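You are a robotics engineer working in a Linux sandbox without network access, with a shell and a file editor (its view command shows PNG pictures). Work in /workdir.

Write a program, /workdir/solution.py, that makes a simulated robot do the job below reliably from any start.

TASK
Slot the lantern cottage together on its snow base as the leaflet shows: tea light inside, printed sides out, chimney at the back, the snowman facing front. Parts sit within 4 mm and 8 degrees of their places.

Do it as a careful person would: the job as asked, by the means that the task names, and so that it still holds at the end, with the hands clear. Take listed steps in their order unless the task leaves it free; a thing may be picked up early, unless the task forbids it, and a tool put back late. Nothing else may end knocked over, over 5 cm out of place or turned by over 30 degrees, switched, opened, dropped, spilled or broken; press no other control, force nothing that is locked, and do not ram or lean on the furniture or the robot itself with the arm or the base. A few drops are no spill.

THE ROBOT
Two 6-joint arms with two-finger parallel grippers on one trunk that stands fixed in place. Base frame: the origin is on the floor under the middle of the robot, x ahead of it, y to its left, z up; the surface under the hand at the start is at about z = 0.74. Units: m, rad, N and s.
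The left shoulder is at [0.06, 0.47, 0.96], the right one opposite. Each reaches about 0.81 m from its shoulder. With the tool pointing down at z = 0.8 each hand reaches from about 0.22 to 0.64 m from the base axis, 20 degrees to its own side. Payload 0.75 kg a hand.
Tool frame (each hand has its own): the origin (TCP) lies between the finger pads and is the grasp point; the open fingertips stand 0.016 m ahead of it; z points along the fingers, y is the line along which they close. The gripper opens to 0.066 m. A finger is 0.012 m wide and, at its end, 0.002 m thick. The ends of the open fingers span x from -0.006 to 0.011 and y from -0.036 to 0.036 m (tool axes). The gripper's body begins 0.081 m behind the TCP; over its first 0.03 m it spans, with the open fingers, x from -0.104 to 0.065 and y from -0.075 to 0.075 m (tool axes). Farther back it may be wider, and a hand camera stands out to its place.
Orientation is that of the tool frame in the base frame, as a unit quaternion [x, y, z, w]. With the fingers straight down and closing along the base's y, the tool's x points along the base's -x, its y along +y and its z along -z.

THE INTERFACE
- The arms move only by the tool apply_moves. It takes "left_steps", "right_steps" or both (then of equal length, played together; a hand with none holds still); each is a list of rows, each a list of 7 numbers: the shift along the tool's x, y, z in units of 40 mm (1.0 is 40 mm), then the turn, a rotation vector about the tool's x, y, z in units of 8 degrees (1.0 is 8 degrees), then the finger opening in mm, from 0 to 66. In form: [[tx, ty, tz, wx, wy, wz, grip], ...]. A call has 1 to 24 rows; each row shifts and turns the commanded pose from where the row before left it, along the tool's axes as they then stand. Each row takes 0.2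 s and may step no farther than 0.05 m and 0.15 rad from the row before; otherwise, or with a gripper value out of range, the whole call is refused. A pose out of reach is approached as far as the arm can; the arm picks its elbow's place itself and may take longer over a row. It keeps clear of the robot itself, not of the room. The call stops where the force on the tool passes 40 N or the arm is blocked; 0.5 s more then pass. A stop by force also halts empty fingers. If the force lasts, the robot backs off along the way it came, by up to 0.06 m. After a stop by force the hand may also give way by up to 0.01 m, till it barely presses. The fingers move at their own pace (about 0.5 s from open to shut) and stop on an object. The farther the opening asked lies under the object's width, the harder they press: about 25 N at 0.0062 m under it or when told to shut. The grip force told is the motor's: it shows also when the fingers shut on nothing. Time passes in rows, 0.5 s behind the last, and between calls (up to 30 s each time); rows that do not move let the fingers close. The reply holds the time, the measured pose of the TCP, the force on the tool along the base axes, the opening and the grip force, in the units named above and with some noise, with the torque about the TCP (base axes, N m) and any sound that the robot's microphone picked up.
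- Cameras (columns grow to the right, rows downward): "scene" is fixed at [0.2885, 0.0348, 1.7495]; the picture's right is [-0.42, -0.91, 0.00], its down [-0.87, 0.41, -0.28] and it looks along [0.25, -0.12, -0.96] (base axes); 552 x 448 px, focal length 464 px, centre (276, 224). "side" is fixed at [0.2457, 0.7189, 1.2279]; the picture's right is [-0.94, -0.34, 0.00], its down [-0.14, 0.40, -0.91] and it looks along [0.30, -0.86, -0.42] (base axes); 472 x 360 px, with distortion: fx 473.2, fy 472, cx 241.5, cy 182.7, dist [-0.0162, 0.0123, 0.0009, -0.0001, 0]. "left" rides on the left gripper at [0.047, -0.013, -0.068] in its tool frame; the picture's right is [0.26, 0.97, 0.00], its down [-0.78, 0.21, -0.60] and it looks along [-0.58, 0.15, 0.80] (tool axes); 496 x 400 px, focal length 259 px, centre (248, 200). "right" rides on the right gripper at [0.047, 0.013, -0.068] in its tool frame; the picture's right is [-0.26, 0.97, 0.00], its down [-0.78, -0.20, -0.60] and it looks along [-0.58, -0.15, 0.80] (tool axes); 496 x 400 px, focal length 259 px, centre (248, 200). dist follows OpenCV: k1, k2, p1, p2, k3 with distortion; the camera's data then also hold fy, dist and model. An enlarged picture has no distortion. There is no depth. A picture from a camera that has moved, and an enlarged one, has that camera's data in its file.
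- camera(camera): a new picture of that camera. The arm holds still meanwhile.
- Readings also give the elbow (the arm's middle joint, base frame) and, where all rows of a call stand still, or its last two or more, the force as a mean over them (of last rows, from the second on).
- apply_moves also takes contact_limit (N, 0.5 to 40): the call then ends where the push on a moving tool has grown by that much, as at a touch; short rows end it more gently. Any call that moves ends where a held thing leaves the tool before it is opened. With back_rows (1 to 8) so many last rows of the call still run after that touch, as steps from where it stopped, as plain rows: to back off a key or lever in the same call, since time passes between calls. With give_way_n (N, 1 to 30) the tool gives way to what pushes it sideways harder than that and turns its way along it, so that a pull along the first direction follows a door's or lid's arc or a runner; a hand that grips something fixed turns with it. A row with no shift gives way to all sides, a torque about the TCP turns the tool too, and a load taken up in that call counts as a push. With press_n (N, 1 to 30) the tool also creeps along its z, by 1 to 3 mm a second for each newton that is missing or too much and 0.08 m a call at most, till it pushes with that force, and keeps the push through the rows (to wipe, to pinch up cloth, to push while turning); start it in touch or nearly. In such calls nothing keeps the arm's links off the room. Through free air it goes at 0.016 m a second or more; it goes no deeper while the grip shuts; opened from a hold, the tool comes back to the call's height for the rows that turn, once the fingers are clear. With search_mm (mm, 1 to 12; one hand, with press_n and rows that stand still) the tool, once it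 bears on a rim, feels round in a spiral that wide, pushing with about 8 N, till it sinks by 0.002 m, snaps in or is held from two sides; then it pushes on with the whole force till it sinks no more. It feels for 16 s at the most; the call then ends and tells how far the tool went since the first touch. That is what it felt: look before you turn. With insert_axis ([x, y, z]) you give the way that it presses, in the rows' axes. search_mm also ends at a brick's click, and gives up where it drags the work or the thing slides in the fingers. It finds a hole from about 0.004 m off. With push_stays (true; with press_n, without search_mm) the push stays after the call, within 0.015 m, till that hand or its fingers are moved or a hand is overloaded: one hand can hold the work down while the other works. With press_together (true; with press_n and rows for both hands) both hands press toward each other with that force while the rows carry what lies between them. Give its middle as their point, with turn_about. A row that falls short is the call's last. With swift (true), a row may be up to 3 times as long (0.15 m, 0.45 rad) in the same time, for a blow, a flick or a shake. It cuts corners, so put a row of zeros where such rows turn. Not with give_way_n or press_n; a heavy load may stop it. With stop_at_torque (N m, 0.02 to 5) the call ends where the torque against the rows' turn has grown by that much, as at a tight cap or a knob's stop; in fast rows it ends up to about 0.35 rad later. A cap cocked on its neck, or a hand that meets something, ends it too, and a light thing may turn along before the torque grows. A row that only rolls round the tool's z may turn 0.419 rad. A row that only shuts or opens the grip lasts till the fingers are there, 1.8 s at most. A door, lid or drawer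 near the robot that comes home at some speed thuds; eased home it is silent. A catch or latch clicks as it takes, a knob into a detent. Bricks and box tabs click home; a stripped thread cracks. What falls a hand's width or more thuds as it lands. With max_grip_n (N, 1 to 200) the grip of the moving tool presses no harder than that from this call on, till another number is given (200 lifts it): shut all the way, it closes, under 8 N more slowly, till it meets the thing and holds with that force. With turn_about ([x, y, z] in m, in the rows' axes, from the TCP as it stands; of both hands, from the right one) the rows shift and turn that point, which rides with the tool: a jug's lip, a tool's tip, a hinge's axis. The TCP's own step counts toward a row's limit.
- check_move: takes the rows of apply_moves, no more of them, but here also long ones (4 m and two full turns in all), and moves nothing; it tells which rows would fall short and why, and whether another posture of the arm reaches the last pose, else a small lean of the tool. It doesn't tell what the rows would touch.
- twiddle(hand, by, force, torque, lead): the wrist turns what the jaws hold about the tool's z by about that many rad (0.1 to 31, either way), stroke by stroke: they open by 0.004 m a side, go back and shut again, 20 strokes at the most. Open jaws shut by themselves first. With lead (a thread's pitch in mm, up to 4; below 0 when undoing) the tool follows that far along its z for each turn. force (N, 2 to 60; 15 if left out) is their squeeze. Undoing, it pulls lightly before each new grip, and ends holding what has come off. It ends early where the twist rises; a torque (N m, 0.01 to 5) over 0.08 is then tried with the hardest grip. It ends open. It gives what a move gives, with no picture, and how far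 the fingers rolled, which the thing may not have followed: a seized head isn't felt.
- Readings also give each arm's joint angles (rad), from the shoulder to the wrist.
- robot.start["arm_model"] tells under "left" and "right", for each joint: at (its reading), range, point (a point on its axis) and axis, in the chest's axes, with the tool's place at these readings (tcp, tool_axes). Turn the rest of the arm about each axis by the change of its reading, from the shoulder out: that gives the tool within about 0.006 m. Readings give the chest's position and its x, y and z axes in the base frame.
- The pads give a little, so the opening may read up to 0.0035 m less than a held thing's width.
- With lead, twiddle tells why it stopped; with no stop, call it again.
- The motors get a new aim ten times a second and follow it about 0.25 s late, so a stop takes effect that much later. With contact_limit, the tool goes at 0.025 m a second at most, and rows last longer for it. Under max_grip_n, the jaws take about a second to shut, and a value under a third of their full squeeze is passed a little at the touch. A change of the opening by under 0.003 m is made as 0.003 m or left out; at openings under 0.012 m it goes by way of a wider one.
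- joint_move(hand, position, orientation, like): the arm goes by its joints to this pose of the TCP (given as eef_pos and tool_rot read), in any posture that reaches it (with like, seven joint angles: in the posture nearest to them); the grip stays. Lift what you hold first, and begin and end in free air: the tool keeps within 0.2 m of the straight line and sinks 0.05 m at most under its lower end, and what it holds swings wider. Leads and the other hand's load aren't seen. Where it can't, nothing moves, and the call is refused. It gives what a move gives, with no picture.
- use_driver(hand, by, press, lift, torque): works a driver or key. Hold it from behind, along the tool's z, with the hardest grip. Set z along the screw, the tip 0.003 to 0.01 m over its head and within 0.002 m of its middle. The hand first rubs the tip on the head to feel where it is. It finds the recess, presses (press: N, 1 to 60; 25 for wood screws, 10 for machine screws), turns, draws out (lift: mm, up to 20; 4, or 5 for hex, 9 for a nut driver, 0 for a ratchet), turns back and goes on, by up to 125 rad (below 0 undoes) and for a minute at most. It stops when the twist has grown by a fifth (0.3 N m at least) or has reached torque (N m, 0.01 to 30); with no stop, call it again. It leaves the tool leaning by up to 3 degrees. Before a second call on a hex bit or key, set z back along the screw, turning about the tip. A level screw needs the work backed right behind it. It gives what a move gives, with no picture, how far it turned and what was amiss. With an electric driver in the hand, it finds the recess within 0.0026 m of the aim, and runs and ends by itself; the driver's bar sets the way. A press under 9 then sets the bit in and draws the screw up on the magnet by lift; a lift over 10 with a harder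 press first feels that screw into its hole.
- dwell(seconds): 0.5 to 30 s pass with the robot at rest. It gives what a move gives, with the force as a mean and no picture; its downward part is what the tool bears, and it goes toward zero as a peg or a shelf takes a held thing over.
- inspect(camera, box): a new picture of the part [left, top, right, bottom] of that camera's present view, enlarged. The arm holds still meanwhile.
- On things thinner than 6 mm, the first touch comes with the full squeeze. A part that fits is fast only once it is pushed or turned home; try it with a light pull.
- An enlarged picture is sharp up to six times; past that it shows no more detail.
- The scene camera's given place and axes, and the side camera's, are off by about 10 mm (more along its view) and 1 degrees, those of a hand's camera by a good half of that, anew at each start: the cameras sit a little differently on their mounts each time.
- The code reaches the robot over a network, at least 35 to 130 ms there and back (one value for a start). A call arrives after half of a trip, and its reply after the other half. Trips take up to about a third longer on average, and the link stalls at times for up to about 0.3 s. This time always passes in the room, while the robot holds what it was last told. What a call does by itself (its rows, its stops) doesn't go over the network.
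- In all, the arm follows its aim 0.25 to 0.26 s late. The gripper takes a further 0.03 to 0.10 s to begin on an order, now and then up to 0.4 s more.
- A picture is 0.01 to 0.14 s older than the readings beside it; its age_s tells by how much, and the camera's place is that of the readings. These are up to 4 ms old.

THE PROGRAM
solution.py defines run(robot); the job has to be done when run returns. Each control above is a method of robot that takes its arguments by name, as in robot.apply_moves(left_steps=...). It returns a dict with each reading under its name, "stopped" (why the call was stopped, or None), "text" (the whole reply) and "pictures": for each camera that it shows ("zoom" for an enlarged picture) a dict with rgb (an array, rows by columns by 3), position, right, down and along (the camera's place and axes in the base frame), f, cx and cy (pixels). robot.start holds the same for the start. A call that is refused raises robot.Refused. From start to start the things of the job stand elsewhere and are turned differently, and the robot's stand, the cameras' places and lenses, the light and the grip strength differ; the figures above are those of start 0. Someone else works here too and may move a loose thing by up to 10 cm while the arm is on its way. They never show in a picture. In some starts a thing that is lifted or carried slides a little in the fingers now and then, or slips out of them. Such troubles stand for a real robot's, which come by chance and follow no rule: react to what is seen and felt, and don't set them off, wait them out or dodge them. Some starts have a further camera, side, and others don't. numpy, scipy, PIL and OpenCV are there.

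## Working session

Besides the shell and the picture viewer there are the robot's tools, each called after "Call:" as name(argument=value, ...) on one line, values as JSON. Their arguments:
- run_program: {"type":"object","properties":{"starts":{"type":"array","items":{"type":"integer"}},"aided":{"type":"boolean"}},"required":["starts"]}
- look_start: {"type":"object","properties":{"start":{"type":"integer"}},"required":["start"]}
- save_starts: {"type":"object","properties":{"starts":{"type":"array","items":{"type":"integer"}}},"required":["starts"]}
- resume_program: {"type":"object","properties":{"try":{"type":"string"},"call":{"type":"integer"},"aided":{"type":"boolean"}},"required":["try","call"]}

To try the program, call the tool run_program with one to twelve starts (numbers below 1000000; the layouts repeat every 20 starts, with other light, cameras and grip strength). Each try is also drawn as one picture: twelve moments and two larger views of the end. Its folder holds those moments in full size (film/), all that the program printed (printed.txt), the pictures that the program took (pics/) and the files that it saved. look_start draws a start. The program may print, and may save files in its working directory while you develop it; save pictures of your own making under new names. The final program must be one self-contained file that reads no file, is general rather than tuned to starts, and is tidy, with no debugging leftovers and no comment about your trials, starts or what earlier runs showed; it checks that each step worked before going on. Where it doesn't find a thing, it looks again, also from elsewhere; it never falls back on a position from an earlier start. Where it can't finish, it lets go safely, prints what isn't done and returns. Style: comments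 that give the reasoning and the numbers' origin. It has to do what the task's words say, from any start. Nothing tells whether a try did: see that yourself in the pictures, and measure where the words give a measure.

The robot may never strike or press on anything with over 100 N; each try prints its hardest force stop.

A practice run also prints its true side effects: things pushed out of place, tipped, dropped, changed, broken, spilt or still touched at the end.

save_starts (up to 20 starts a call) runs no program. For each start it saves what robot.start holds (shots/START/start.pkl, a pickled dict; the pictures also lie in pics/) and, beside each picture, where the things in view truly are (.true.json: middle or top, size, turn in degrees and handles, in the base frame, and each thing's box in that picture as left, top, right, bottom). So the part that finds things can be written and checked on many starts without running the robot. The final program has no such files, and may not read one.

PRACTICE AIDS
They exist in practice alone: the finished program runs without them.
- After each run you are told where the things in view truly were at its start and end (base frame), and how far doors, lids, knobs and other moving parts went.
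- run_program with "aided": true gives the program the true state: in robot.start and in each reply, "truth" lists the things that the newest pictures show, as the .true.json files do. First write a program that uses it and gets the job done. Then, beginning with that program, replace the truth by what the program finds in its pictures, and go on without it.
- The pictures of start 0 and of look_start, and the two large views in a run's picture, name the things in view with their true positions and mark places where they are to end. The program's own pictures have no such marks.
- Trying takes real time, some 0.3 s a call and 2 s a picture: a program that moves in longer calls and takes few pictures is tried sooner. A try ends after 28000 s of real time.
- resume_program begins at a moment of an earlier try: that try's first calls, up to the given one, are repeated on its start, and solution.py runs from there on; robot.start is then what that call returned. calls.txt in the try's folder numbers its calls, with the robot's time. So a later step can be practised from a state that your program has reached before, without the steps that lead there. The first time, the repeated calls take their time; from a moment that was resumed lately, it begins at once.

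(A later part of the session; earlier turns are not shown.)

```bash
cd /workdir && cat dev/p3_model.py dev/p4_vision.py
```

```text
# ---------------------------------------------------------------------------------------------
# The kit. Sizes and colours are measured from close pictures, places follow the leaflet's plan.
# The board's frame has its origin on the board's top under the middle of the snow base; x runs
# to the back and y to the left. Where the board and the loose things lie is found by looking.
# ---------------------------------------------------------------------------------------------

WHITE, BLUE, GOLD, TAN = (210, 210, 212), (81, 104, 135), (210, 162, 68), (166, 142, 110)
WOOD, DARK, BLACK, SHADE = (175, 145, 108), (100, 100, 102), (55, 54, 53), (85, 67, 48)
RED, GREEN, TEAL, BROWN = (165, 45, 56), (39, 82, 56), (70, 150, 145), (148, 104, 65)
CREAM, FLAME, STAR, CLAY = (221, 221, 214), (255, 195, 90), (235, 188, 70), (170, 115, 92)
BRICK, HARDBOARD, GREY, PALE = (146, 80, 59), (150, 115, 80), (150, 158, 178), (235, 232, 232)

TABLE_Z, RACK_TOP, RACK_DEPTH, BASE_TOP = -10.0, 13.0, 10.0, 14.5
BOARD_LOW, BOARD_HIGH = np.array([-160.0, -340.0]), np.array([120.0, 340.0])
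TAB, SLOT_WIDTH, SLOT_PLAY = 9.0, 3.6, 0.7  # a tab's height; a slot's width and its extra length
RING_X, SOCKET_X, SOCKET_TOP, PEG = 25.0, 24.0, 60.0, 9.5
CHIMNEY_RACK = (-125.0, -70.0)

# For each plate: its rack (x, y) and the width of what stands in the rack's slot.
RACKS = {"door gable": (80, 180, 56), "back gable": (80, 285, 44), "right wall": (0, 190, 36),
         "left wall": (0, 285, 36), "tall fir foot": (80, -185, 20), "short fir foot": (0, -185, 20),
         "tall fir top": (80, -280, 54), "short fir top": (0, -280, 46), "snowman": (-90, -280, 16),
         "fence": (-90, -190, 40)}

# The base's slots (x, y) and the turn that brings the print, which faces front in the rack, outside.
SLOTS = {"door gable": (-6.5, 0, 0), "back gable": (56.5, 0, 180), "right wall": (25, -40.5, 90),
         "left wall": (25, 40.5, -90), "tall fir foot": (25, 88, 0), "short fir foot": (15, -88, 0),
         "snowman": (-52, -55, 0), "fence": (-55, 60, 0)}

# Half of each plate's outline (y, z) from its shoulder up. A fir's foot has its slit at the top,
# and its top has it at the bottom.
GABLE, WALL = [(42, 0), (42, 61), (0, 96)], [(29, 0), (29, 60)]
OUTLINES = {
    "door gable": GABLE, "back gable": GABLE, "right wall": WALL, "left wall": WALL,
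    "tall fir foot": [(27, 0), (27, 9.5), (17.3, 31), (21.6, 31), (11.4, 55), (2.8, 55), (1.8, 54), (1.8, 28)],
    "short fir foot": [(23, 0), (23, 7), (14.5, 24.4), (18.4, 24.4), (9.8, 43), (2.8, 43), (1.8, 42), (1.8, 21.6)],
    "tall fir top": [(1.8, 29.5), (1.8, 1), (2.8, 0), (27, 0), (27, 10.3), (17.3, 32), (21.6, 32), (10.8, 57.4),
                     (14.6, 57.4), (3.2, 78.8)],
    "short fir top": [(1.8, 23.5), (1.8, 1), (2.8, 0), (23, 0), (23, 8.7), (14.9, 25.4), (18.4, 25.4), (9.4, 45.4),
                      (12.6, 45.4), (3.2, 58.8)],
    "snowman": [(11.2, 0), (11.2, 1), (13.9, 4.8), (15.1, 10.9), (13.8, 17.2), (7.8, 24.2), (10.1, 30.9),
                (9.4, 35.3), (7.6, 37.5), (7.6, 49)],
    "fence": [(32, 0), (32, 27), (28, 31), (24, 27), (24, 22), (18, 22), (18, 27), (14, 31), (10, 27), (10, 22),
              (4, 22), (4, 27), (0, 31)]}
STAR_OUTLINE = [(9.1, 0), (6.5, 7.1), (10.1, 12.2), (3.8, 13.1), (0, 18.2)]


def slab(half, x0, x1, rim, front=None, back=None):
    """A mirrored outline (y, z), drawn out along x."""
    outline = np.array(list(half) + [(-y, z) for y, z in half[::-1] if y], float)
    low, high = (np.c_[np.full(len(outline), x), outline] for x in (x0, x1))
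    return Shape().prism(low, high, rim, top=back, bottom=front)


def plate_shape(name):
    """A 3 mm plate. Its origin is the middle of its shoulder, and its print faces -x."""
    outline, tab = OUTLINES[name], RACKS[name][2] / 2
    colour = GREEN if "tall" in name else TEAL if "short" in name else {"snowman": PALE, "fence": BROWN}.get(name, RED)
    if name in SLOTS:
        return slab([(tab, -TAB), (tab, 0)] + outline, -1.5, 1.5, colour, back=colour if "fir" in name else TAN)
    star = slab(STAR_OUTLINE, -1.5, 1.5, colour, STAR, STAR)
    return slab(outline, -1.5, 1.5, colour).add(star, shift(z=outline[-1][1]))


def holder(size, hole, z0, z1, floor, colour, x, y):
    """A block with a chamfered hole."""
    shape = Shape()
    mouth = sink_slot(shape, *hole, z1, floor, colour, SHADE, x, y)
    return shape.prism(rect(*size, z0, x, y), rect(*size, z1, x, y), colour, holes=[mouth])


def board_shape():
    shape = block(*(BOARD_HIGH - BOARD_LOW), TABLE_Z, 0, HARDBOARD, *(BOARD_HIGH + BOARD_LOW) / 2, top=BLUE)
    for i, j in ((-1, -1), (-1, 1), (1, -1), (1, 1)):  # the corner blocks that hold the base
        shape.add(block(4.2, 22.4, 0, 8.2, TAN, i * 78.1, j * 116))
        shape.add(block(18.2, 4.2, 0, 8.2, TAN, i * 66.9, j * 125.1))
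    for x, y, width in RACKS.values():
        shape.add(holder((15.6, width + 13.7), (SLOT_WIDTH, width + SLOT_PLAY), 0, RACK_TOP, 3, TAN, x, y))
    return shape.add(holder((19.8, 19.8), (11.8, 11.8), 0, RACK_TOP, 3, TAN, *CHIMNEY_RACK))


def base_shape():
    shape, mouths = Shape(), []
    for name, (x, y, yaw) in SLOTS.items():
        size = (SLOT_WIDTH, RACKS[name][2] + SLOT_PLAY)[::-1 if yaw % 180 else 1]
        mouths.append(sink_slot(shape, *size, BASE_TOP, BASE_TOP - 10, (200, 200, 203), DARK, x, y))
    shape.prism(rect(150, 244, 0), rect(150, 244, BASE_TOP), GREY, top=WHITE, holes=mouths)
    ring = [circle(r, BASE_TOP + z, RING_X) for r, z in ((22.4, 0), (22.4, 4), (19.5, 4), (19, 3.5), (19, 0))]
    for outer, inner in zip(ring, ring[1:]):
        shape.band(outer, inner, GOLD)
    return shape


def roof_shape():
    """Its origin lies midway between the eaves, and its ridge runs along x, to the chimney's socket."""
    shape = slab([(0, 41.9), (50, 0), (50, 4.2), (0, 45.8)], -40, 40, WHITE)
    shape.add(block(49, 3, 43, 59.7, GOLD, -11.5))
    return shape.add(holder((19.8, 19.8), (11.8, 11.8), 34, SOCKET_TOP, SOCKET_TOP - 11, CLAY, SOCKET_X, 0))


def tea_light_shape():
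    shape = Shape().prism(circle(18, 0), circle(18, 17), CREAM)
    flame = [circle(r, z, corners=8) for r, z in ((2.3, 17), (4.3, 22), (3.2, 27), (0.4, 33))]
    for low, high in zip(flame, flame[1:]):
        shape.band(low, high, FLAME)
    return shape


def chimney_shape():
    """Its origin is where the peg leaves the body."""
    return block(16, 16, 0, 29 - PEG, BRICK, top=WHITE, bottom=(175, 175, 177)).add(block(11, 11, -PEG, 0, TAN))


# The gripper, in the tool's frame. A finger is given by its sections: z, the range of x, how far
# its inner face recedes on the -x side, and its thickness.
FINGERTIP = 16.0
FINGER = [(16, -5, 5, 0, 1.6), (-14, -15.8, 10.6, 3, 15.4), (-30, -21, 15, 4.5, 23), (-40, -25, 21, 5.5, 26),
          (-62, -32, 21, 7.7, 26)]


def finger_shape(sign, sections):
    loops = [np.array([[x0, sign * y, z], [x1, sign * y / 6, z], [x1, sign * t, z], [x0, sign * t, z]])[::sign]
             for z, x0, x1, y, t in sections]
    shape = Shape().face(loops[0], BLACK).face(loops[-1][::-1], BLACK)
    for high, low in zip(loops, loops[1:]):
        for i in range(4):  # its sides are twisted, so each is made of two triangles
            shape.face([low[i - 1], low[i], high[i]], BLACK).face([low[i - 1], high[i], high[i - 1]], BLACK)
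    return shape


def wrist_shape():
    """The finger rail, the housing on one side of it and the camera on the other."""
    shape = block(60, 150, -125, -81, BLACK, -5).add(block(104, 64, -140, -81, BLACK, -52))
    return shape.add(block(40, 64, -110, -56, BLACK, 45))


# ---------------------------------------------------------------------------------------------
# Seeing: the models are drawn into a picture's view, their edges are sought along their normals,
# and the poses of cameras and parts are fitted to what is found.
# ---------------------------------------------------------------------------------------------

class Node:
    """A pose relative to a parent (None: the board), and perhaps a shape that rides with it."""

    def __init__(self, pose=np.eye(4), parent=None, shape=None, name="", sharp=True):
        self.pose, self.parent, self.shape, self.name = pose.copy(), parent, shape, name
        self.sharp = sharp  # False: it hides what lies behind it, but its edges aren't used

    def world(self):
        return self.pose if self.parent is None else self.parent.world() @ self.pose

    def attach(self, parent):
        self.pose = self.world() if parent is None else inverse(parent.world()) @ self.world()
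        self.parent = parent

    def rides_on(self, node):
        return self is node or (self.parent is not None and self.parent.rides_on(node))


def features(rgb):
    """Brightness and two colour axes from the logs of the channels. Differences of these don't
    depend on exposure or colour cast. Brightness counts less, as shadows change it most."""
    r, g, b = np.moveaxis(np.log(np.asarray(rgb, np.float32) + 14), -1, 0)
    return np.stack([(r + g + b) * 0.25, (r - b) * 0.7, (r + b - 2 * g) * 0.5], -1).astype(np.float32)


def sample(image, uv):
    uv = np.asarray(uv, np.float32)
    flat = uv.reshape(-1, 2)
    count = len(flat)
    flat = np.pad(flat, ((0, -count % 1000), (0, 0))).reshape(-1, 1000, 2)  # remap limits each side
    got = cv2.remap(image, flat, None, cv2.INTER_LINEAR, borderMode=cv2.BORDER_REPLICATE)
    return got.reshape(-1, 3)[:count].reshape(*uv.shape[:-1], 3)


def edge_score(step, expected):
    """From 0 to 1: how well a measured step of the features agrees with the expected one."""
    size = np.linalg.norm(expected, axis=-1)
    along = (step * expected).sum(-1) / size
    across = np.sqrt(np.maximum((step * step).sum(-1) - along * along, 0))
    return np.clip((along - 0.7 * across) / (0.55 * size), 0, 1)


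class Picture:
    NEAR = 8.0

    def __init__(self, data, camera):
        self.rgb, self.camera = np.asarray(data["rgb"])[..., :3], camera
        self.f = float(data["f"])
        self.centre = np.array([data["cx"], data["cy"]]) - 0.5  # to the index of the pixel's middle
        self.size = np.array(self.rgb.shape[1::-1])
        self.backdrop = WOOD  # what shows where no model does
        self._smoothed = {}

    def without_colours(self):
        """Each pixel's strongest channel: black things then stand out alike from all others."""
        self.rgb, self.backdrop = np.repeat(self.rgb.max(-1, keepdims=True), 3, -1), (130, 130, 130)
        return self

    def around(self, point, half):
        """The part of the picture within so many pixels of where it shows a point."""
        low = np.clip(self.project(point) - half, 0, self.size - 20).astype(int)
        cx, cy = self.centre + 0.5 - low
        rgb = self.rgb[low[1]:low[1] + int(2 * half), low[0]:low[0] + int(2 * half)]
        return Picture({"rgb": rgb, "f": self.f, "cx": cx, "cy": cy}, self.camera)

    def smoothed(self, sigma):
        if sigma not in self._smoothed:
            self._smoothed[sigma] = cv2.GaussianBlur(self.rgb.astype(np.float32), (0, 0), sigma)
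        return self._smoothed[sigma]

    def pixel(self, points):
        """Pixels of points that are given in the camera's frame."""
        return points[..., :2] / points[..., 2:] * self.f + self.centre

    def project(self, points):
        return self.pixel(apply(inverse(self.camera.world()), points))

    def at_height(self, uv, z):
        """The points of the plane at this height that the pixels show."""
        camera = self.camera.world()
        rays = np.concatenate([(uv - self.centre) / self.f, np.ones_like(uv[..., :1])], -1) @ camera[:3, :3].T
        return camera[:3, 3] + rays * (z - camera[2, 3]) / np.minimum(rays[..., 2:], -1e-3)

    def inside(self, uv, margin=0):
        return ((uv >= margin) & (uv <= self.size - 1 - margin)).all(-1)

    def clipped(self, loop):
        """The part of a loop that lies in front of the camera."""
        if loop[:, 2].min() >= self.NEAR:
            return loop
        out = []
        for a, b in zip(np.roll(loop, 1, 0), loop):
            if (a[2] < self.NEAR) != (b[2] < self.NEAR):
                out.append(a + (b - a) * (self.NEAR - a[2]) / (b[2] - a[2]))
            if b[2] >= self.NEAR:
                out.append(b)
        return np.array(out).reshape(-1, 3)

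    def sees(self, points):
        """False if these camera-frame points all lie beyond one border of the view."""
        low, high = -self.centre / self.f, (self.size - self.centre) / self.f
        xy, z = points[:, :2], points[:, 2:]
        return not ((xy < low * z).all(0).any() or (xy > high * z).all(0).any())

    def draw(self, bodies):
        """Which face each pixel shows, and for each face its body, plane and features."""
        width, height = self.size
        ids, nearness = np.zeros((height, width), np.int32), np.zeros((height, width), np.float32)
        rays_u = ((np.arange(width) - self.centre[0]) / self.f).astype(np.float32)
        rays_v = ((np.arange(height) - self.centre[1]) / self.f).astype(np.float32)
        owners, planes, colours = [-1], [[0, 0, 0, -1e9]], [self.backdrop]
        to_camera = inverse(self.camera.world())
        for index, body in enumerate(bodies):
            world = body.world()
            pose, shape = to_camera @ world, body.shape
            if not self.sees(apply(pose, shape.edges().reshape(-1, 3))):
                continue
            normals = np.array(shape.normals) @ pose[:3, :3].T
            offsets = np.array(shape.offsets) + normals @ pose[:3, 3]
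            light = 0.52 + 0.48 * np.maximum(np.array(shape.normals) @ world[2, :3], 0)  # from above
            for k in np.flatnonzero(offsets < -0.01):
                loops = [self.clipped(apply(pose, loop)) for loop in shape.loops[k]]
                if len(loops[0]) < 3:
                    continue
                loops = [self.pixel(loop) for loop in loops if len(loop) > 2]
                u0, v0 = np.maximum(np.floor(loops[0].min(0)), 0).astype(int)
                u1, v1 = np.minimum(np.ceil(loops[0].max(0)) + 1, self.size).astype(int)
                if u0 >= u1 or v0 >= v1:
                    continue
                mask = np.zeros((v1 - v0, u1 - u0), np.uint8)
                cv2.fillPoly(mask, [np.rint((loop - (u0, v0)) * 8).astype(np.int32) for loop in loops], 1, shift=3)
                a, b, c = (normals[k] / offsets[k]).astype(np.float32)
                near = a * rays_u[u0:u1] + b * rays_v[v0:v1, None] + c
                shown = (mask > 0) & (near > nearness[v0:v1, u0:u1])
                nearness[v0:v1, u0:u1][shown] = near[shown]
                ids[v0:v1, u0:u1][shown] = len(owners)
                owners.append(index)
                planes.append([*normals[k], offsets[k]])
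                colours.append(np.array(shape.colours[k]) * light[k])
        return ids, np.array(owners), np.array(planes, float), np.array(colours, float)

    def misfit(self, bodies, cast=0):
        """How each pixel differs from the drawn models, and the index of the body that it shows."""
        ids, owners, _, colours = self.draw(bodies)
        return features(self.smoothed(0.8)) - features(colours)[ids] - cast, owners[ids]

    def spread_over(self, ends, pose, spacing):
        """Places on the edges, evenly spaced in the picture and clear of its border, and their ways."""
        seen = apply(pose, ends)
        low, high = (4 - self.centre) / self.f, (self.size - 5 - self.centre) / self.f
        room = np.concatenate([seen[..., :2] - low * seen[..., 2:], high * seen[..., 2:] - seen[..., :2],
                               seen[..., 2:] - 2 * self.NEAR], -1)
        a, b = room[:, 0], room[:, 1]
        cut = a / np.where(a == b, 1e-9, a - b)
        first, last = np.where(a < 0, cut, 0).max(1), np.where(b < 0, cut, 1).min(1)
        keep = (first < last) & ~((a < 0) & (b < 0)).any(1)
        way = (ends[:, 1] - ends[:, 0])[keep]
        ends = ends[keep, :1] + way[:, None] * np.c_[first, last][keep, :, None]
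        seen = apply(pose, ends)
        span = np.linalg.norm(np.diff(self.pixel(seen), axis=1)[:, 0], axis=1)
        counts = np.rint(span / spacing + 0.2).astype(int)
        which = np.repeat(np.arange(len(ends)), counts)
        part = (np.arange(len(which)) - np.repeat(np.cumsum(counts) - counts, counts) + 0.5) / counts[which]
        near, far = seen[which, 0, 2], seen[which, 1, 2]
        part = (part * near / (part * near + (1 - part) * far))[:, None]
        way = way / np.linalg.norm(way, axis=1)[:, None]
        return ends[which, 0] * (1 - part) + ends[which, 1] * part, way[which]

    def marks(self, bodies, spacing=7):
        """Points on the visible edges: their body, their place and way on it, the expected step."""
        ids, owners, planes, colours = self.draw(bodies)
        looks = features(colours)
        to_camera = inverse(self.camera.world())
        out = []
        for index, body in enumerate(bodies):
            if not body.sharp or index not in owners:
                continue
            pose = to_camera @ body.world()
            place, way = self.spread_over(body.shape.edges(), pose, spacing)
            points, uv, normal = self.trace(pose, place, way)
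            sides = [ids[tuple(np.rint(uv + s * normal).astype(int).T[::-1])] for s in (-1.8, 1.8)]
            gaps = [(planes[s, :3] * points).sum(1) - planes[s, 3] for s in sides]
            # Visible: in front of what is drawn on both sides, and on a face of its own on one.
            keep = (gaps[0] > -0.05) & (gaps[1] > -0.05)
            keep &= np.any([(owners[s] == index) & (g < 0.05) for s, g in zip(sides, gaps)], 0)
            step = looks[sides[1]] - looks[sides[0]]
            keep &= np.linalg.norm(step, axis=1) > 0.33  # weaker steps are lost in the shading
            out.append((body, place[keep], way[keep], step[keep]))
        return [mark for mark in out if len(mark[1])]

    def trace(self, pose, place, way):
        points = apply(pose, place)
        uv = self.pixel(points)
        along = self.pixel(points + 0.01 * way @ pose[:3, :3].T) - uv
        along /= np.linalg.norm(along, axis=1)[:, None] + 1e-12
        return points, uv, along[:, ::-1] * (-1, 1)

    def traced(self, body, place, way):
        return self.trace(inverse(self.camera.world()) @ body.world(), place, way)

    def seek(self, uv, normal, step, reach):
        """The offset along each normal to the best fitting edge within reach, and its score."""
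        line = np.arange(-reach - 3, reach + 4)
        colours = sample(self.smoothed(0.8), uv[:, None] + line[:, None] * normal[:, None])
        profile = features(colours)
        score = edge_score(profile[:, 4:] - profile[:, :-4], step[:, None])
        slope = np.linalg.norm(colours[:, 3:-1] - colours[:, 1:-3], axis=-1)  # logs would shift its peak
        before, here, after = slope[:, :-2], slope[:, 1:-1], slope[:, 2:]
        offsets = line[3:-3]
        score = score[:, 1:-1] * ((here >= before) & (here > after))
        score *= self.inside(uv[:, None] + offsets[:, None] * normal[:, None], 2)
        best = np.argmax(score * np.exp(-0.7 * (offsets / reach) ** 2), axis=1)
        rows = np.arange(len(uv))
        before, here, after = before[rows, best], here[rows, best], after[rows, best]
        fine = 0.5 * (after - before) / np.maximum(2 * here - before - after, 1e-6)
        return offsets[best] + np.clip(fine, -0.5, 0.5), score[rows, best]

    def agreement(self, uv, normal, step, offsets, sigma):
        """The mean edge score of the marks when they are moved by each of the offsets."""
        image, at = features(self.smoothed(sigma)), uv + offsets[:, None]
        gap = (1.3 * sigma + 0.7) * normal
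        score = edge_score(sample(image, at + gap) - sample(image, at - gap), step)
        return (score * self.inside(at, 2)).mean(1)

    def best_shift(self, marks, reach, rolls=(0,)):
        """The shift (px) and the turn about the picture's centre that suit the marks best."""
        traced = [self.traced(*mark[:3]) for mark in marks]
        uv, normal = (np.concatenate([t[i] for t in traced]) for i in (1, 2))
        step = np.concatenate([mark[3] for mark in marks])
        uv, normal, step = (a[::len(a) // 260 + 1] for a in (uv, normal, step))
        pitch = max(2, int(round(reach / 16)))
        line = np.arange(-(reach // pitch), reach // pitch + 1) * pitch
        offsets = np.stack(np.meshgrid(line, line), -1).reshape(-1, 2)
        liking = 1 - 0.1 * (np.linalg.norm(offsets, axis=1) / reach) ** 2
        results = []
        for roll in rolls:
            rot = turn(Z_AXIS, roll)[:2, :2]
            scores = liking * self.agreement((uv - self.centre) @ rot.T + self.centre, normal @ rot.T,
                                             step, offsets, 0.7 * pitch)
            results.append((scores.max(), roll, *offsets[scores.argmax()]))
        _, roll, du, dv = max(results)
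        return np.array([du, dv]), roll, uv.mean(0)

    def aim_camera(self, bodies, reach, rolls=(0,)):
        """A coarse search: turns the camera so that the fixed edges fall on those in the picture."""
        marks = [m for m in self.marks(bodies) if not m[0].rides_on(self.camera)]
        if marks:
            move, roll, middle = self.best_shift(marks, reach, rolls)
            rolled = turn(Z_AXIS, roll)
            old = unit(apply(rolled, [*(middle - self.centre), self.f]))
            new = unit([*(old[:2] / old[2] * self.f + move), self.f])
            swing = frame(Rotation.from_rotvec(np.cross(old, new)).as_matrix())
            self.camera.pose = self.camera.pose @ inverse(swing @ rolled)


class Fit:
    """Fits the poses of some nodes to the edges in some pictures.

    free maps each node to its uncertainty before the fit: six sigmas (mm, degrees) along and about
    its own axes, or a covariance. reaches are the distances (px) over which edges are sought, one
    for each round. prior gives the expected poses where they differ from the starting ones.
    """

    def __init__(self, pictures, bodies, free, reaches=(10, 5, 3), prior=None):
        self.picture, self.free = pictures[0], list(free)
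        expected = [(prior or {}).get(node, node.pose).copy() for node in self.free]
        spreads = [np.asarray(s, float) for s in free.values()]
        stiffness = [np.linalg.inv(s if s.ndim == 2 else np.diag(s ** 2)) for s in spreads]
        for reach in reaches:
            self.matches = []
            for picture in pictures:
                for body, place, way, step in picture.marks(bodies):
                    _, uv, normal = picture.traced(body, place, way)
                    offset, score = picture.seek(uv, normal, step, reach)
                    self.matches.append((picture, body, place, way, uv + offset[:, None] * normal, score))
            for width in np.geomspace(1.5 * reach, max(0.5 * reach, 1.6), 5):
                self.improve(expected, stiffness, width)

    def misses(self, picture, body, place, way, found):
        points, uv, normal = picture.traced(body, place, way)
        return points, normal, ((found - uv) * normal).sum(1)

    def improve(self, expected, stiffness, width):
        """One Gauss-Newton step with Tukey's weights, which drop misses beyond width (px)."""
        size = 6 * len(self.free)
        matrix, pull = np.zeros((size, size)), np.zeros(size)
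        for k, node in enumerate(self.free):
            own = slice(6 * k, 6 * k + 6)
            matrix[own, own] += stiffness[k]
            pull[own] += stiffness[k] @ to_six(inverse(node.pose) @ expected[k])
        for picture, body, place, way, found, score in self.matches:
            points, normal, miss = self.misses(picture, body, place, way, found)
            depth = points[:, 2:]
            slope = picture.f / depth * np.c_[normal, -(normal * points[:, :2] / depth).sum(1)]
            rows = np.zeros((len(miss), size))
            for k, node in enumerate(self.free):
                sign = int(body.rides_on(node)) - int(picture.camera.rides_on(node))
                if sign:
                    to_node = inverse(node.world()) @ picture.camera.world()
                    push = slope @ to_node[:3, :3].T
                    rows[:, 6 * k:6 * k + 6] = sign * np.c_[push, np.cross(apply(to_node, points), push) * DEG]
            # Neighbouring marks err alike, so each counts as good to 1.5 px only.
            weight = score * np.maximum(1 - (miss / width) ** 2, 0) ** 2 / 1.5 ** 2
            matrix += rows.T @ (rows * weight[:, None])
            pull += rows.T @ (weight * miss)
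        self.covariance = np.linalg.inv(matrix)
        for node, change in zip(self.free, (self.covariance @ pull).reshape(-1, 6)):
            node.pose = node.pose @ to_pose(change)

    def spread(self, node):
        k = 6 * self.free.index(node)
        return self.covariance[k:k + 6, k:k + 6]

    def support(self, bodies=None, picture=None):
        """The share of the expected edge marks that were found in place, and their number."""
        hits = total = 0
        for match in self.matches:
            if (bodies is None or match[1] in bodies) and picture in (None, match[0]):
                hits += int(((np.abs(self.misses(*match[:5])[2]) < 1.5) & (match[5] > 0.25)).sum())
                total += len(match[5])
        return hits / max(total, 1), hits
```

```bash
cd /workdir && cat dev/p5_link.py dev/p6_arm.py
```

```text
# ---------------------------------------------------------------------------------------------
# An arm's kinematics, from the robot's own model. Joint angles are in degrees.
# ---------------------------------------------------------------------------------------------

def gap_between(start, end):
    """The shift and the turn from one pose to another, in the axes that both are given in."""
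    return np.r_[end[:3, 3] - start[:3, 3], to_six(end @ inverse(start))[3:]]


def moved_by(pose, gap):
    return frame(to_pose(gap)[:3, :3] @ pose[:3, :3], pose[:3, 3] + gap[:3])


class Linkage:
    def __init__(self, model, chest):
        self.used = [i for i, axis in enumerate(model["axis"]) if any(axis)]
        self.zero = np.array(model["at"])[self.used] / DEG
        self.limits = np.array(model["range"])[self.used] / DEG
        self.points = apply(chest, 1000 * np.array(model["point"])[self.used])
        self.axes = np.array([unit(model["axis"][i]) for i in self.used]) @ chest[:3, :3].T
        self.tool = squared_up(chest @ frame(np.array(model["tool_axes"]).T, 1000 * np.array(model["tcp"])))
        self.shoulder = self.points[1]

    def forward(self, joints):
        """The tool's pose, and how it shifts and turns for a degree of each joint."""
        turns = Rotation.from_rotvec(self.axes * (joints - self.zero)[:, None] * DEG).as_matrix()
        chain, axes, points = np.eye(4), [], []
        for axis, point, rot in zip(self.axes, self.points, turns):
            axes.append(chain[:3, :3] @ axis)
            points.append(apply(chain, point))
            chain = chain @ frame(rot, point - rot @ point)
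        tool = chain @ self.tool
        return tool, np.c_[np.cross(axes, tool[:3, 3] - np.array(points)) * DEG, axes].T

    def solve(self, pose, joints):
        """The joint angles near the given ones that reach the pose, or None."""
        for _ in range(40):
            tool, slopes = self.forward(joints)
            gap = gap_between(tool, pose)
            if np.abs(gap).max() < 0.005:
                return joints
            step = np.linalg.solve(slopes.T @ slopes + 1e-3 * np.eye(6), slopes.T @ gap)
            joints = joints + step * min(1, 20 / np.abs(step).max())
        return None
# ---------------------------------------------------------------------------------------------
# Where the hands truly are. The readings are off by some millimetres and degrees, smoothly with
# the posture, so a Kalman filter learns an error for each joint along with the board's pose.
# ---------------------------------------------------------------------------------------------

def adjoint(pose):
    """Carries a small shift and turn from a pose's own axes into those it is given in."""
    rot, out = pose[:3, :3], np.zeros((6, 6))
    out[:3, :3] = out[3:, 3:] = rot
    out[:3, 3:] = np.cross(pose[:3, 3], rot.T).T * DEG
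    return out


class Reckoner:
    """The state: the board's pose, then for each arm six joint errors and the tool's offset."""

    def __init__(self, board):
        self.board = board
        self.errors, self.offsets = [np.zeros(6), np.zeros(6)], [np.eye(4), np.eye(4)]
        self.seen_at = [None, None]
        self.cov = np.diag(np.square([15, 15, 8, 0.4, 0.4, 2] + [1, 1, 1.5, 2, 2, 2, 2, 2, 2, 1, 1, 1] * 2))

    def hand_at(self, arm, joints):
        """The hand's pose on the board when the joints read so."""
        return inverse(self.board) @ arm.link.forward(joints + self.errors[arm.index])[0] @ self.offsets[arm.index]

    def joints_for(self, arm, pose, near):
        """What the joints must read for the hand to have this pose on the board, or None."""
        errors = self.errors[arm.index]
        joints = arm.link.solve(self.board @ pose @ inverse(self.offsets[arm.index]), near + errors)
        return None if joints is None else joints - errors

    def expect(self, arm):
        """How the hand's pose depends on the state, the state's spread here, and the pose's spread."""
        first, last = 6 + 12 * arm.index, self.seen_at[arm.index]
        cov = self.cov.copy()
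        if last is not None:  # the errors change by about a hundredth of the joints' travel
            drift = min(0.008 * np.linalg.norm(arm.joints - last), 0.5) * np.array([0.3, 0.5, 0.7, 1, 1, 1])
            cov[first:first + 6, first:first + 6] += np.diag(drift ** 2)
        tool, slopes = arm.link.forward(arm.joints)
        rows = np.zeros((6, len(cov)))
        rows[:, :6] = -adjoint(inverse(arm.hand.pose))
        rows[:, first:first + 6] = np.kron(np.eye(2), tool[:3, :3].T) @ slopes
        rows[:, first + 6:first + 12] = np.eye(6)
        return rows, cov, rows @ cov @ rows.T + np.diag(np.square([0.4, 0.4, 0.4, 0.1, 0.1, 0.1]))

    def learn(self, arm, expectation, change, spread):
        """Takes over what a fit found: a change of the hand's pose, and the spread that is left."""
        rows, cov, before = expectation
        gain = cov @ rows.T @ np.linalg.inv(before)
        step = (gain @ change).reshape(-1, 6)
        self.cov = cov - gain @ (before - spread) @ gain.T
        self.board = self.board @ to_pose(step[0])
        for k in (0, 1):
            self.errors[k] = self.errors[k] + step[1 + 2 * k]
            self.offsets[k] = self.offsets[k] @ to_pose(step[2 + 2 * k])
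        self.seen_at[arm.index] = arm.joints.copy()

    def doubt_board(self, mm, degrees):
        self.cov[:6, :6] += np.diag(np.square([mm, mm, 0, 0, 0, degrees]))


# ---------------------------------------------------------------------------------------------
# Moving. Friction lets each joint rest anywhere in a band around its aim, so the aim is set
# ahead by half that band in the direction in which the joint is to go.
# ---------------------------------------------------------------------------------------------

FRICTION = np.array([0.16, 0.75, 0.25, 0.12, 0.15, 0.2])  # half the band, degrees, from the readings
STRETCH = 592.0  # shoulder to wrist: 606 mm with a straight elbow, less a margin for the errors
WRIST = (0.0, 0.0, -200.0)  # where the last three axes meet, in the tool's frame
TRUNK_FRONT, TRUNK_TOP = 175.0, 990.0  # base frame: what check_move allows, and 15 mm more
WALL_SIDE = 578.0  # the room's wall is 600 mm to the right of where the base is found; less a margin


class Trouble(Exception):
    """Something didn't work; the step may be tried afresh."""


class Lost(Trouble):
    """A part isn't where it was believed to be."""


def read_pose(readings, side):
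    rot = Rotation.from_quat(readings[side + "_tool_rot"]).as_matrix()
    return frame(rot, 1000 * np.array(readings[side + "_eef_pos"]))


def camera_pose(data):
    return squared_up(frame(np.c_[data["right"], data["down"], data["along"]], 1000 * np.array(data["position"])))


def eased(gap, pace):
    """Shares of a way, one for each row of at most pace (mm) and 7.8 degrees.

    They start and end slowly, so that the joints don't overshoot.
    """
    least = max(np.linalg.norm(gap[:3]) / pace, np.linalg.norm(gap[3:]) / 7.8)
    middles = np.arange(max(2, np.ceil(min(1.6 * least, least + 3)))) + 0.5
    speeds = np.minimum(np.minimum(middles, middles[::-1]), 3)
    return np.r_[0, np.cumsum(speeds)] / speeds.sum()


class Arm:
    def __init__(self, rig, side):
        start = rig.robot.start
        self.rig, self.side, self.index = rig, side, ("left", "right").index(side)
        chest = squared_up(frame(np.array(start["chest axes"]).T, 1000 * np.array(start["chest position"])))
        self.link = Linkage(start["arm_model"][side], chest)
        self.aim = read_pose(start, side)  # the commanded pose, from which the next row starts
        self.sag = np.array([0, -0.5, 0, 0, 0, 0])  # the middle of the friction band; it is learnt
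        self.grip = 66.0
        self.hand = Node(name=side + " hand")
        self.camera = Node(inverse(self.aim) @ camera_pose(start["pictures"][side]), self.hand)
        self.tips = [Node(parent=self.hand, shape=finger_shape(s, FINGER[:2]), sharp=False) for s in (1, -1)]
        self.roots = [Node(parent=tip, shape=finger_shape(s, FINGER[1:]), sharp=False)
                      for s, tip in zip((1, -1), self.tips)]
        self.wrist = Node(parent=self.hand, shape=wrist_shape(), sharp=False)
        self.update(start)

    def update(self, readings):
        self.reading = read_pose(readings, self.side)
        # The joints are told to 0.1 degrees; the tool's pose, told to 0.1 mm, refines them.
        coarse = np.array(readings[self.side + "_joint angles"])[self.link.used] / DEG
        tool, slopes = self.link.forward(coarse)
        weights = np.array([0.4, 0.4, 0.4, 0.5, 0.5, 0.5])
        self.joints = coarse + np.linalg.lstsq(np.r_[slopes * weights[:, None], np.eye(6)], np.r_[
            gap_between(tool, self.reading) * weights, np.zeros(6)], rcond=None)[0]
        self.opening = 1000 * readings[self.side + "_opening"]
        self.force = np.array(readings[self.side + "_contact_force"])
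        for sign, tip in zip((1, -1), self.tips):
            tip.pose = shift(y=sign * self.opening / 2)
        self.hand.pose = self.rig.reckoner.hand_at(self, self.joints)

    def barred(self, pose):
        """The wrist would meet the room's wall, or the trunk, where the robot stops short without a word."""
        x, y, z = apply(self.rig.reckoner.board @ pose, np.r_[self.wrist.shape.points(), [WRIST]]).T
        return ((x < TRUNK_FRONT) & (z < TRUNK_TOP) | (y < self.rig.home[1, 3] - WALL_SIDE)).any()

    def posture(self, pose):
        """The joints for a pose on the board with the elbow up and the wrist unflipped, or None."""
        world = self.rig.reckoner.board @ pose
        reach = apply(world, WRIST) - self.link.shoulder
        if not 200 < np.linalg.norm(reach) < STRETCH or self.barred(pose):
            return None
        guess = np.array([heading(reach) * self.link.axes[0, 2], 25, 75, 0, 80, 0])
        guess[5] = min(range(-150, 151, 60), key=lambda roll: np.linalg.norm(
            gap_between(self.link.forward(np.r_[guess[:5], roll])[0], world)[3:]))
        joints = self.rig.reckoner.joints_for(self, pose, guess)
        if joints is None:
            return None
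        joints[5] = wrap(joints[5])
        low, high = self.link.limits.T
        return joints if joints[4] > 20 and (joints > low + 5).all() and (joints < high - 5).all() else None

    def line(self, goal, pace=20, start=None):
        """The joints along a straight way to a pose on the board."""
        path = [self.joints if start is None else start]
        begin = self.rig.reckoner.hand_at(self, path[0])
        gap = gap_between(begin, goal)
        for share in eased(gap, pace)[1:]:
            path.append(self.rig.reckoner.joints_for(self, moved_by(begin, gap * share), path[-1]))
            if path[-1] is None:
                raise Trouble(f"the {self.side} arm can't reach")
        return path

    def swing(self, start, end, pace=38):
        """The joints along an even way between two postures."""
        poses = [self.link.forward(start + (end - start) * s)[0] for s in np.linspace(0, 1, 9)]
        longest = np.max([np.abs(gap_between(a, b)) for a, b in zip(poses, poses[1:])], 0)
        return [start + (end - start) * s for s in eased(8 * longest, pace)]

    def aims_along(self, path):
        """The poses to command for a path. The first only takes up the friction."""
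        ways = np.diff(path, axis=0)
        self.ways = np.sign(ways) * (np.abs(ways).sum(0) > 0.03)
        leads = self.sag + FRICTION * np.r_[self.ways[:1], self.ways]
        return [self.link.forward(joints + lead)[0] for joints, lead in zip(path, leads)]

    def rows_to(self, aims):
        """The rows that lead the commanded pose through the aims."""
        rows = []
        for aim in aims:
            gap = gap_between(self.aim, aim)
            parts = int(max(np.linalg.norm(gap[:3]) / 48, np.linalg.norm(gap[3:]) / 8.3)) + 1
            for _ in range(parts):
                after = moved_by(self.aim, gap / parts)
                rows.append([*(to_six(inverse(self.aim) @ after) / [40, 40, 40, 8, 8, 8]).tolist(), self.grip])
                self.aim = after
        return rows

    def lag(self):
        aimed = self.link.solve(self.aim, self.joints)
        return self.sag if aimed is None else aimed - self.joints

    def learn_sag(self, path):
        """After a path through free air, the joints' lag tells where their friction bands lie."""
        lag, ways = self.lag(), self.ways[-1]
        moved = (self.joints - path[max(len(path) - 6, 0)]) * ways > 0.15
        self.sag = np.where(moved, 0.4 * self.sag + 0.6 * (lag - FRICTION * ways), self.sag)
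        self.sag = np.clip(self.sag, lag - FRICTION, lag + FRICTION)

    def follow(self, path, learn=True):
        self.rig.together({self: path}, learn)

    def aim_at(self, postures):
        """Commands these joint angles as they are, a row for each."""
        self.rig.play({self: self.rows_to([self.link.forward(joints)[0] for joints in postures])})

        self.grip = float(opening)
        self.rig.play({self: self.rows_to([self.aim] * 2)})

    def nudged(self, joints, point, place):
        """The joints that bring a point of the hand to a place nearby, with three joints alone.

        Joints that stay put add no friction errors. Shoulder, elbow and forearm follow small
        steps best; where the forearm has too short a lever, the arm's first joint stands in.
        """
        joints = joints.copy()
        for _ in range(2):
            spots = [apply(self.rig.reckoner.hand_at(self, joints + step), point)
                     for step in np.r_[np.zeros((1, 6)), 0.1 * np.eye(6)]]
            slopes = (np.array(spots[1:]) - spots[0]).T / 0.1
            used = [1, 2, 3] if np.linalg.svd(slopes[:, 1:4])[1][-1] > 1.8 else [0, 1, 2]  # mm a degree
            joints[used] += np.linalg.solve(slopes[:, used], place - spots[0])
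        return joints

    def settle(self, point, place, slack, tries=6):
        """Brings a point of the hand down to a place, within about slack sideways.

        A stroke lands within about 0.7 mm of the last like it, so it is repeated and trimmed by the
        mean miss. The joints take a run-up each time, or a small trim would be lost in their friction.
        """
        rest, target = self.nudged(self.joints, point, place), np.array(place, float)
        run_up = self.nudged(rest, point, target + 7 * Z_AXIS) - rest
        run_up = np.copysign(np.maximum(np.abs(run_up), [0, 0, 0.3, 0.7, 0, 0]), run_up)
        lead = FRICTION * np.sign(run_up) * (np.abs(run_up) > 0.01)
        target[2] += 1.5  # it tends to land low, and mustn't touch yet
        for stroke in range(tries):
            end = self.nudged(rest, point, target) + self.sag
            self.aim_at([end + offset for offset in (run_up + lead, run_up + lead, 0.4 * run_up - lead, -lead)])
            miss = place - apply(self.hand.pose, point)
            if np.abs(miss[:2]).max() < slack + 0.1 * stroke and abs(miss[2]) < 1.8:
                return True
            target += np.clip(miss, -3.5, 3.5) * max(1 / (stroke + 1), 0.45)
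        return False

    def sink(self, point, depth):
        """Carries on downward from the commanded pose, so that the joints keep their lag."""
        spot, lag = apply(self.hand.pose, point), self.lag()
        self.aim_at([self.nudged(self.joints, point, spot - share * depth * Z_AXIS) + lag
                     for share in np.linspace(0, 1, int(depth / 3.1) + 2)[1:]])

    def relax(self):
        """Takes the push off whatever the hand holds or touches."""
        self.aim_at([self.joints + self.sag] * 2)


class Rig:
    """The robot's calls, with the arms' state kept up to date."""

    def __init__(self, robot, board):
        self.robot, self.reckoner = robot, Reckoner(board)
        self.home = board  # where the board lay at first
        self.arms = self.left, self.right = Arm(self, "left"), Arm(self, "right")

    def note(self, reply):
        for arm in self.arms:
            arm.update(reply)
        return reply

    def together(self, paths, learn=True):
        self.play({arm: arm.rows_to(arm.aims_along(path)) for arm, path in paths.items()})
        for arm, path in paths.items():
            if np.linalg.norm((arm.link.forward(path[-1])[0] - arm.reading)[:3, 3]) > 16:  # 7 mm is usual
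                raise Trouble(f"the {arm.side} hand didn't get there")
            if learn:
                arm.learn_sag(path)

    def set_grips(self, opening):
        for arm in self.arms:
            arm.grip = float(opening)
        self.play({arm: arm.rows_to([arm.aim] * 3) for arm in self.arms})

    def play(self, rows):
        longest = max(len(own) for own in rows.values())
        steps = {arm.side + "_steps": own + [[0.0] * 6 + [arm.grip]] * (longest - len(own)) for arm, own in rows.items()}
        calls = -(-longest // 24)
        for chunk in np.array_split(np.arange(longest), calls):
            try:
                stopped = self.note(self.robot.apply_moves(**{key: own[chunk[0]:chunk[-1] + 1]
                                                              for key, own in steps.items()}))["stopped"]
            except self.robot.Refused as refusal:
                stopped = f"refused: {refusal}"
            if stopped:
                for arm in rows:
                    arm.aim = arm.reading
                raise Trouble(f"the move was stopped: {stopped}")
```

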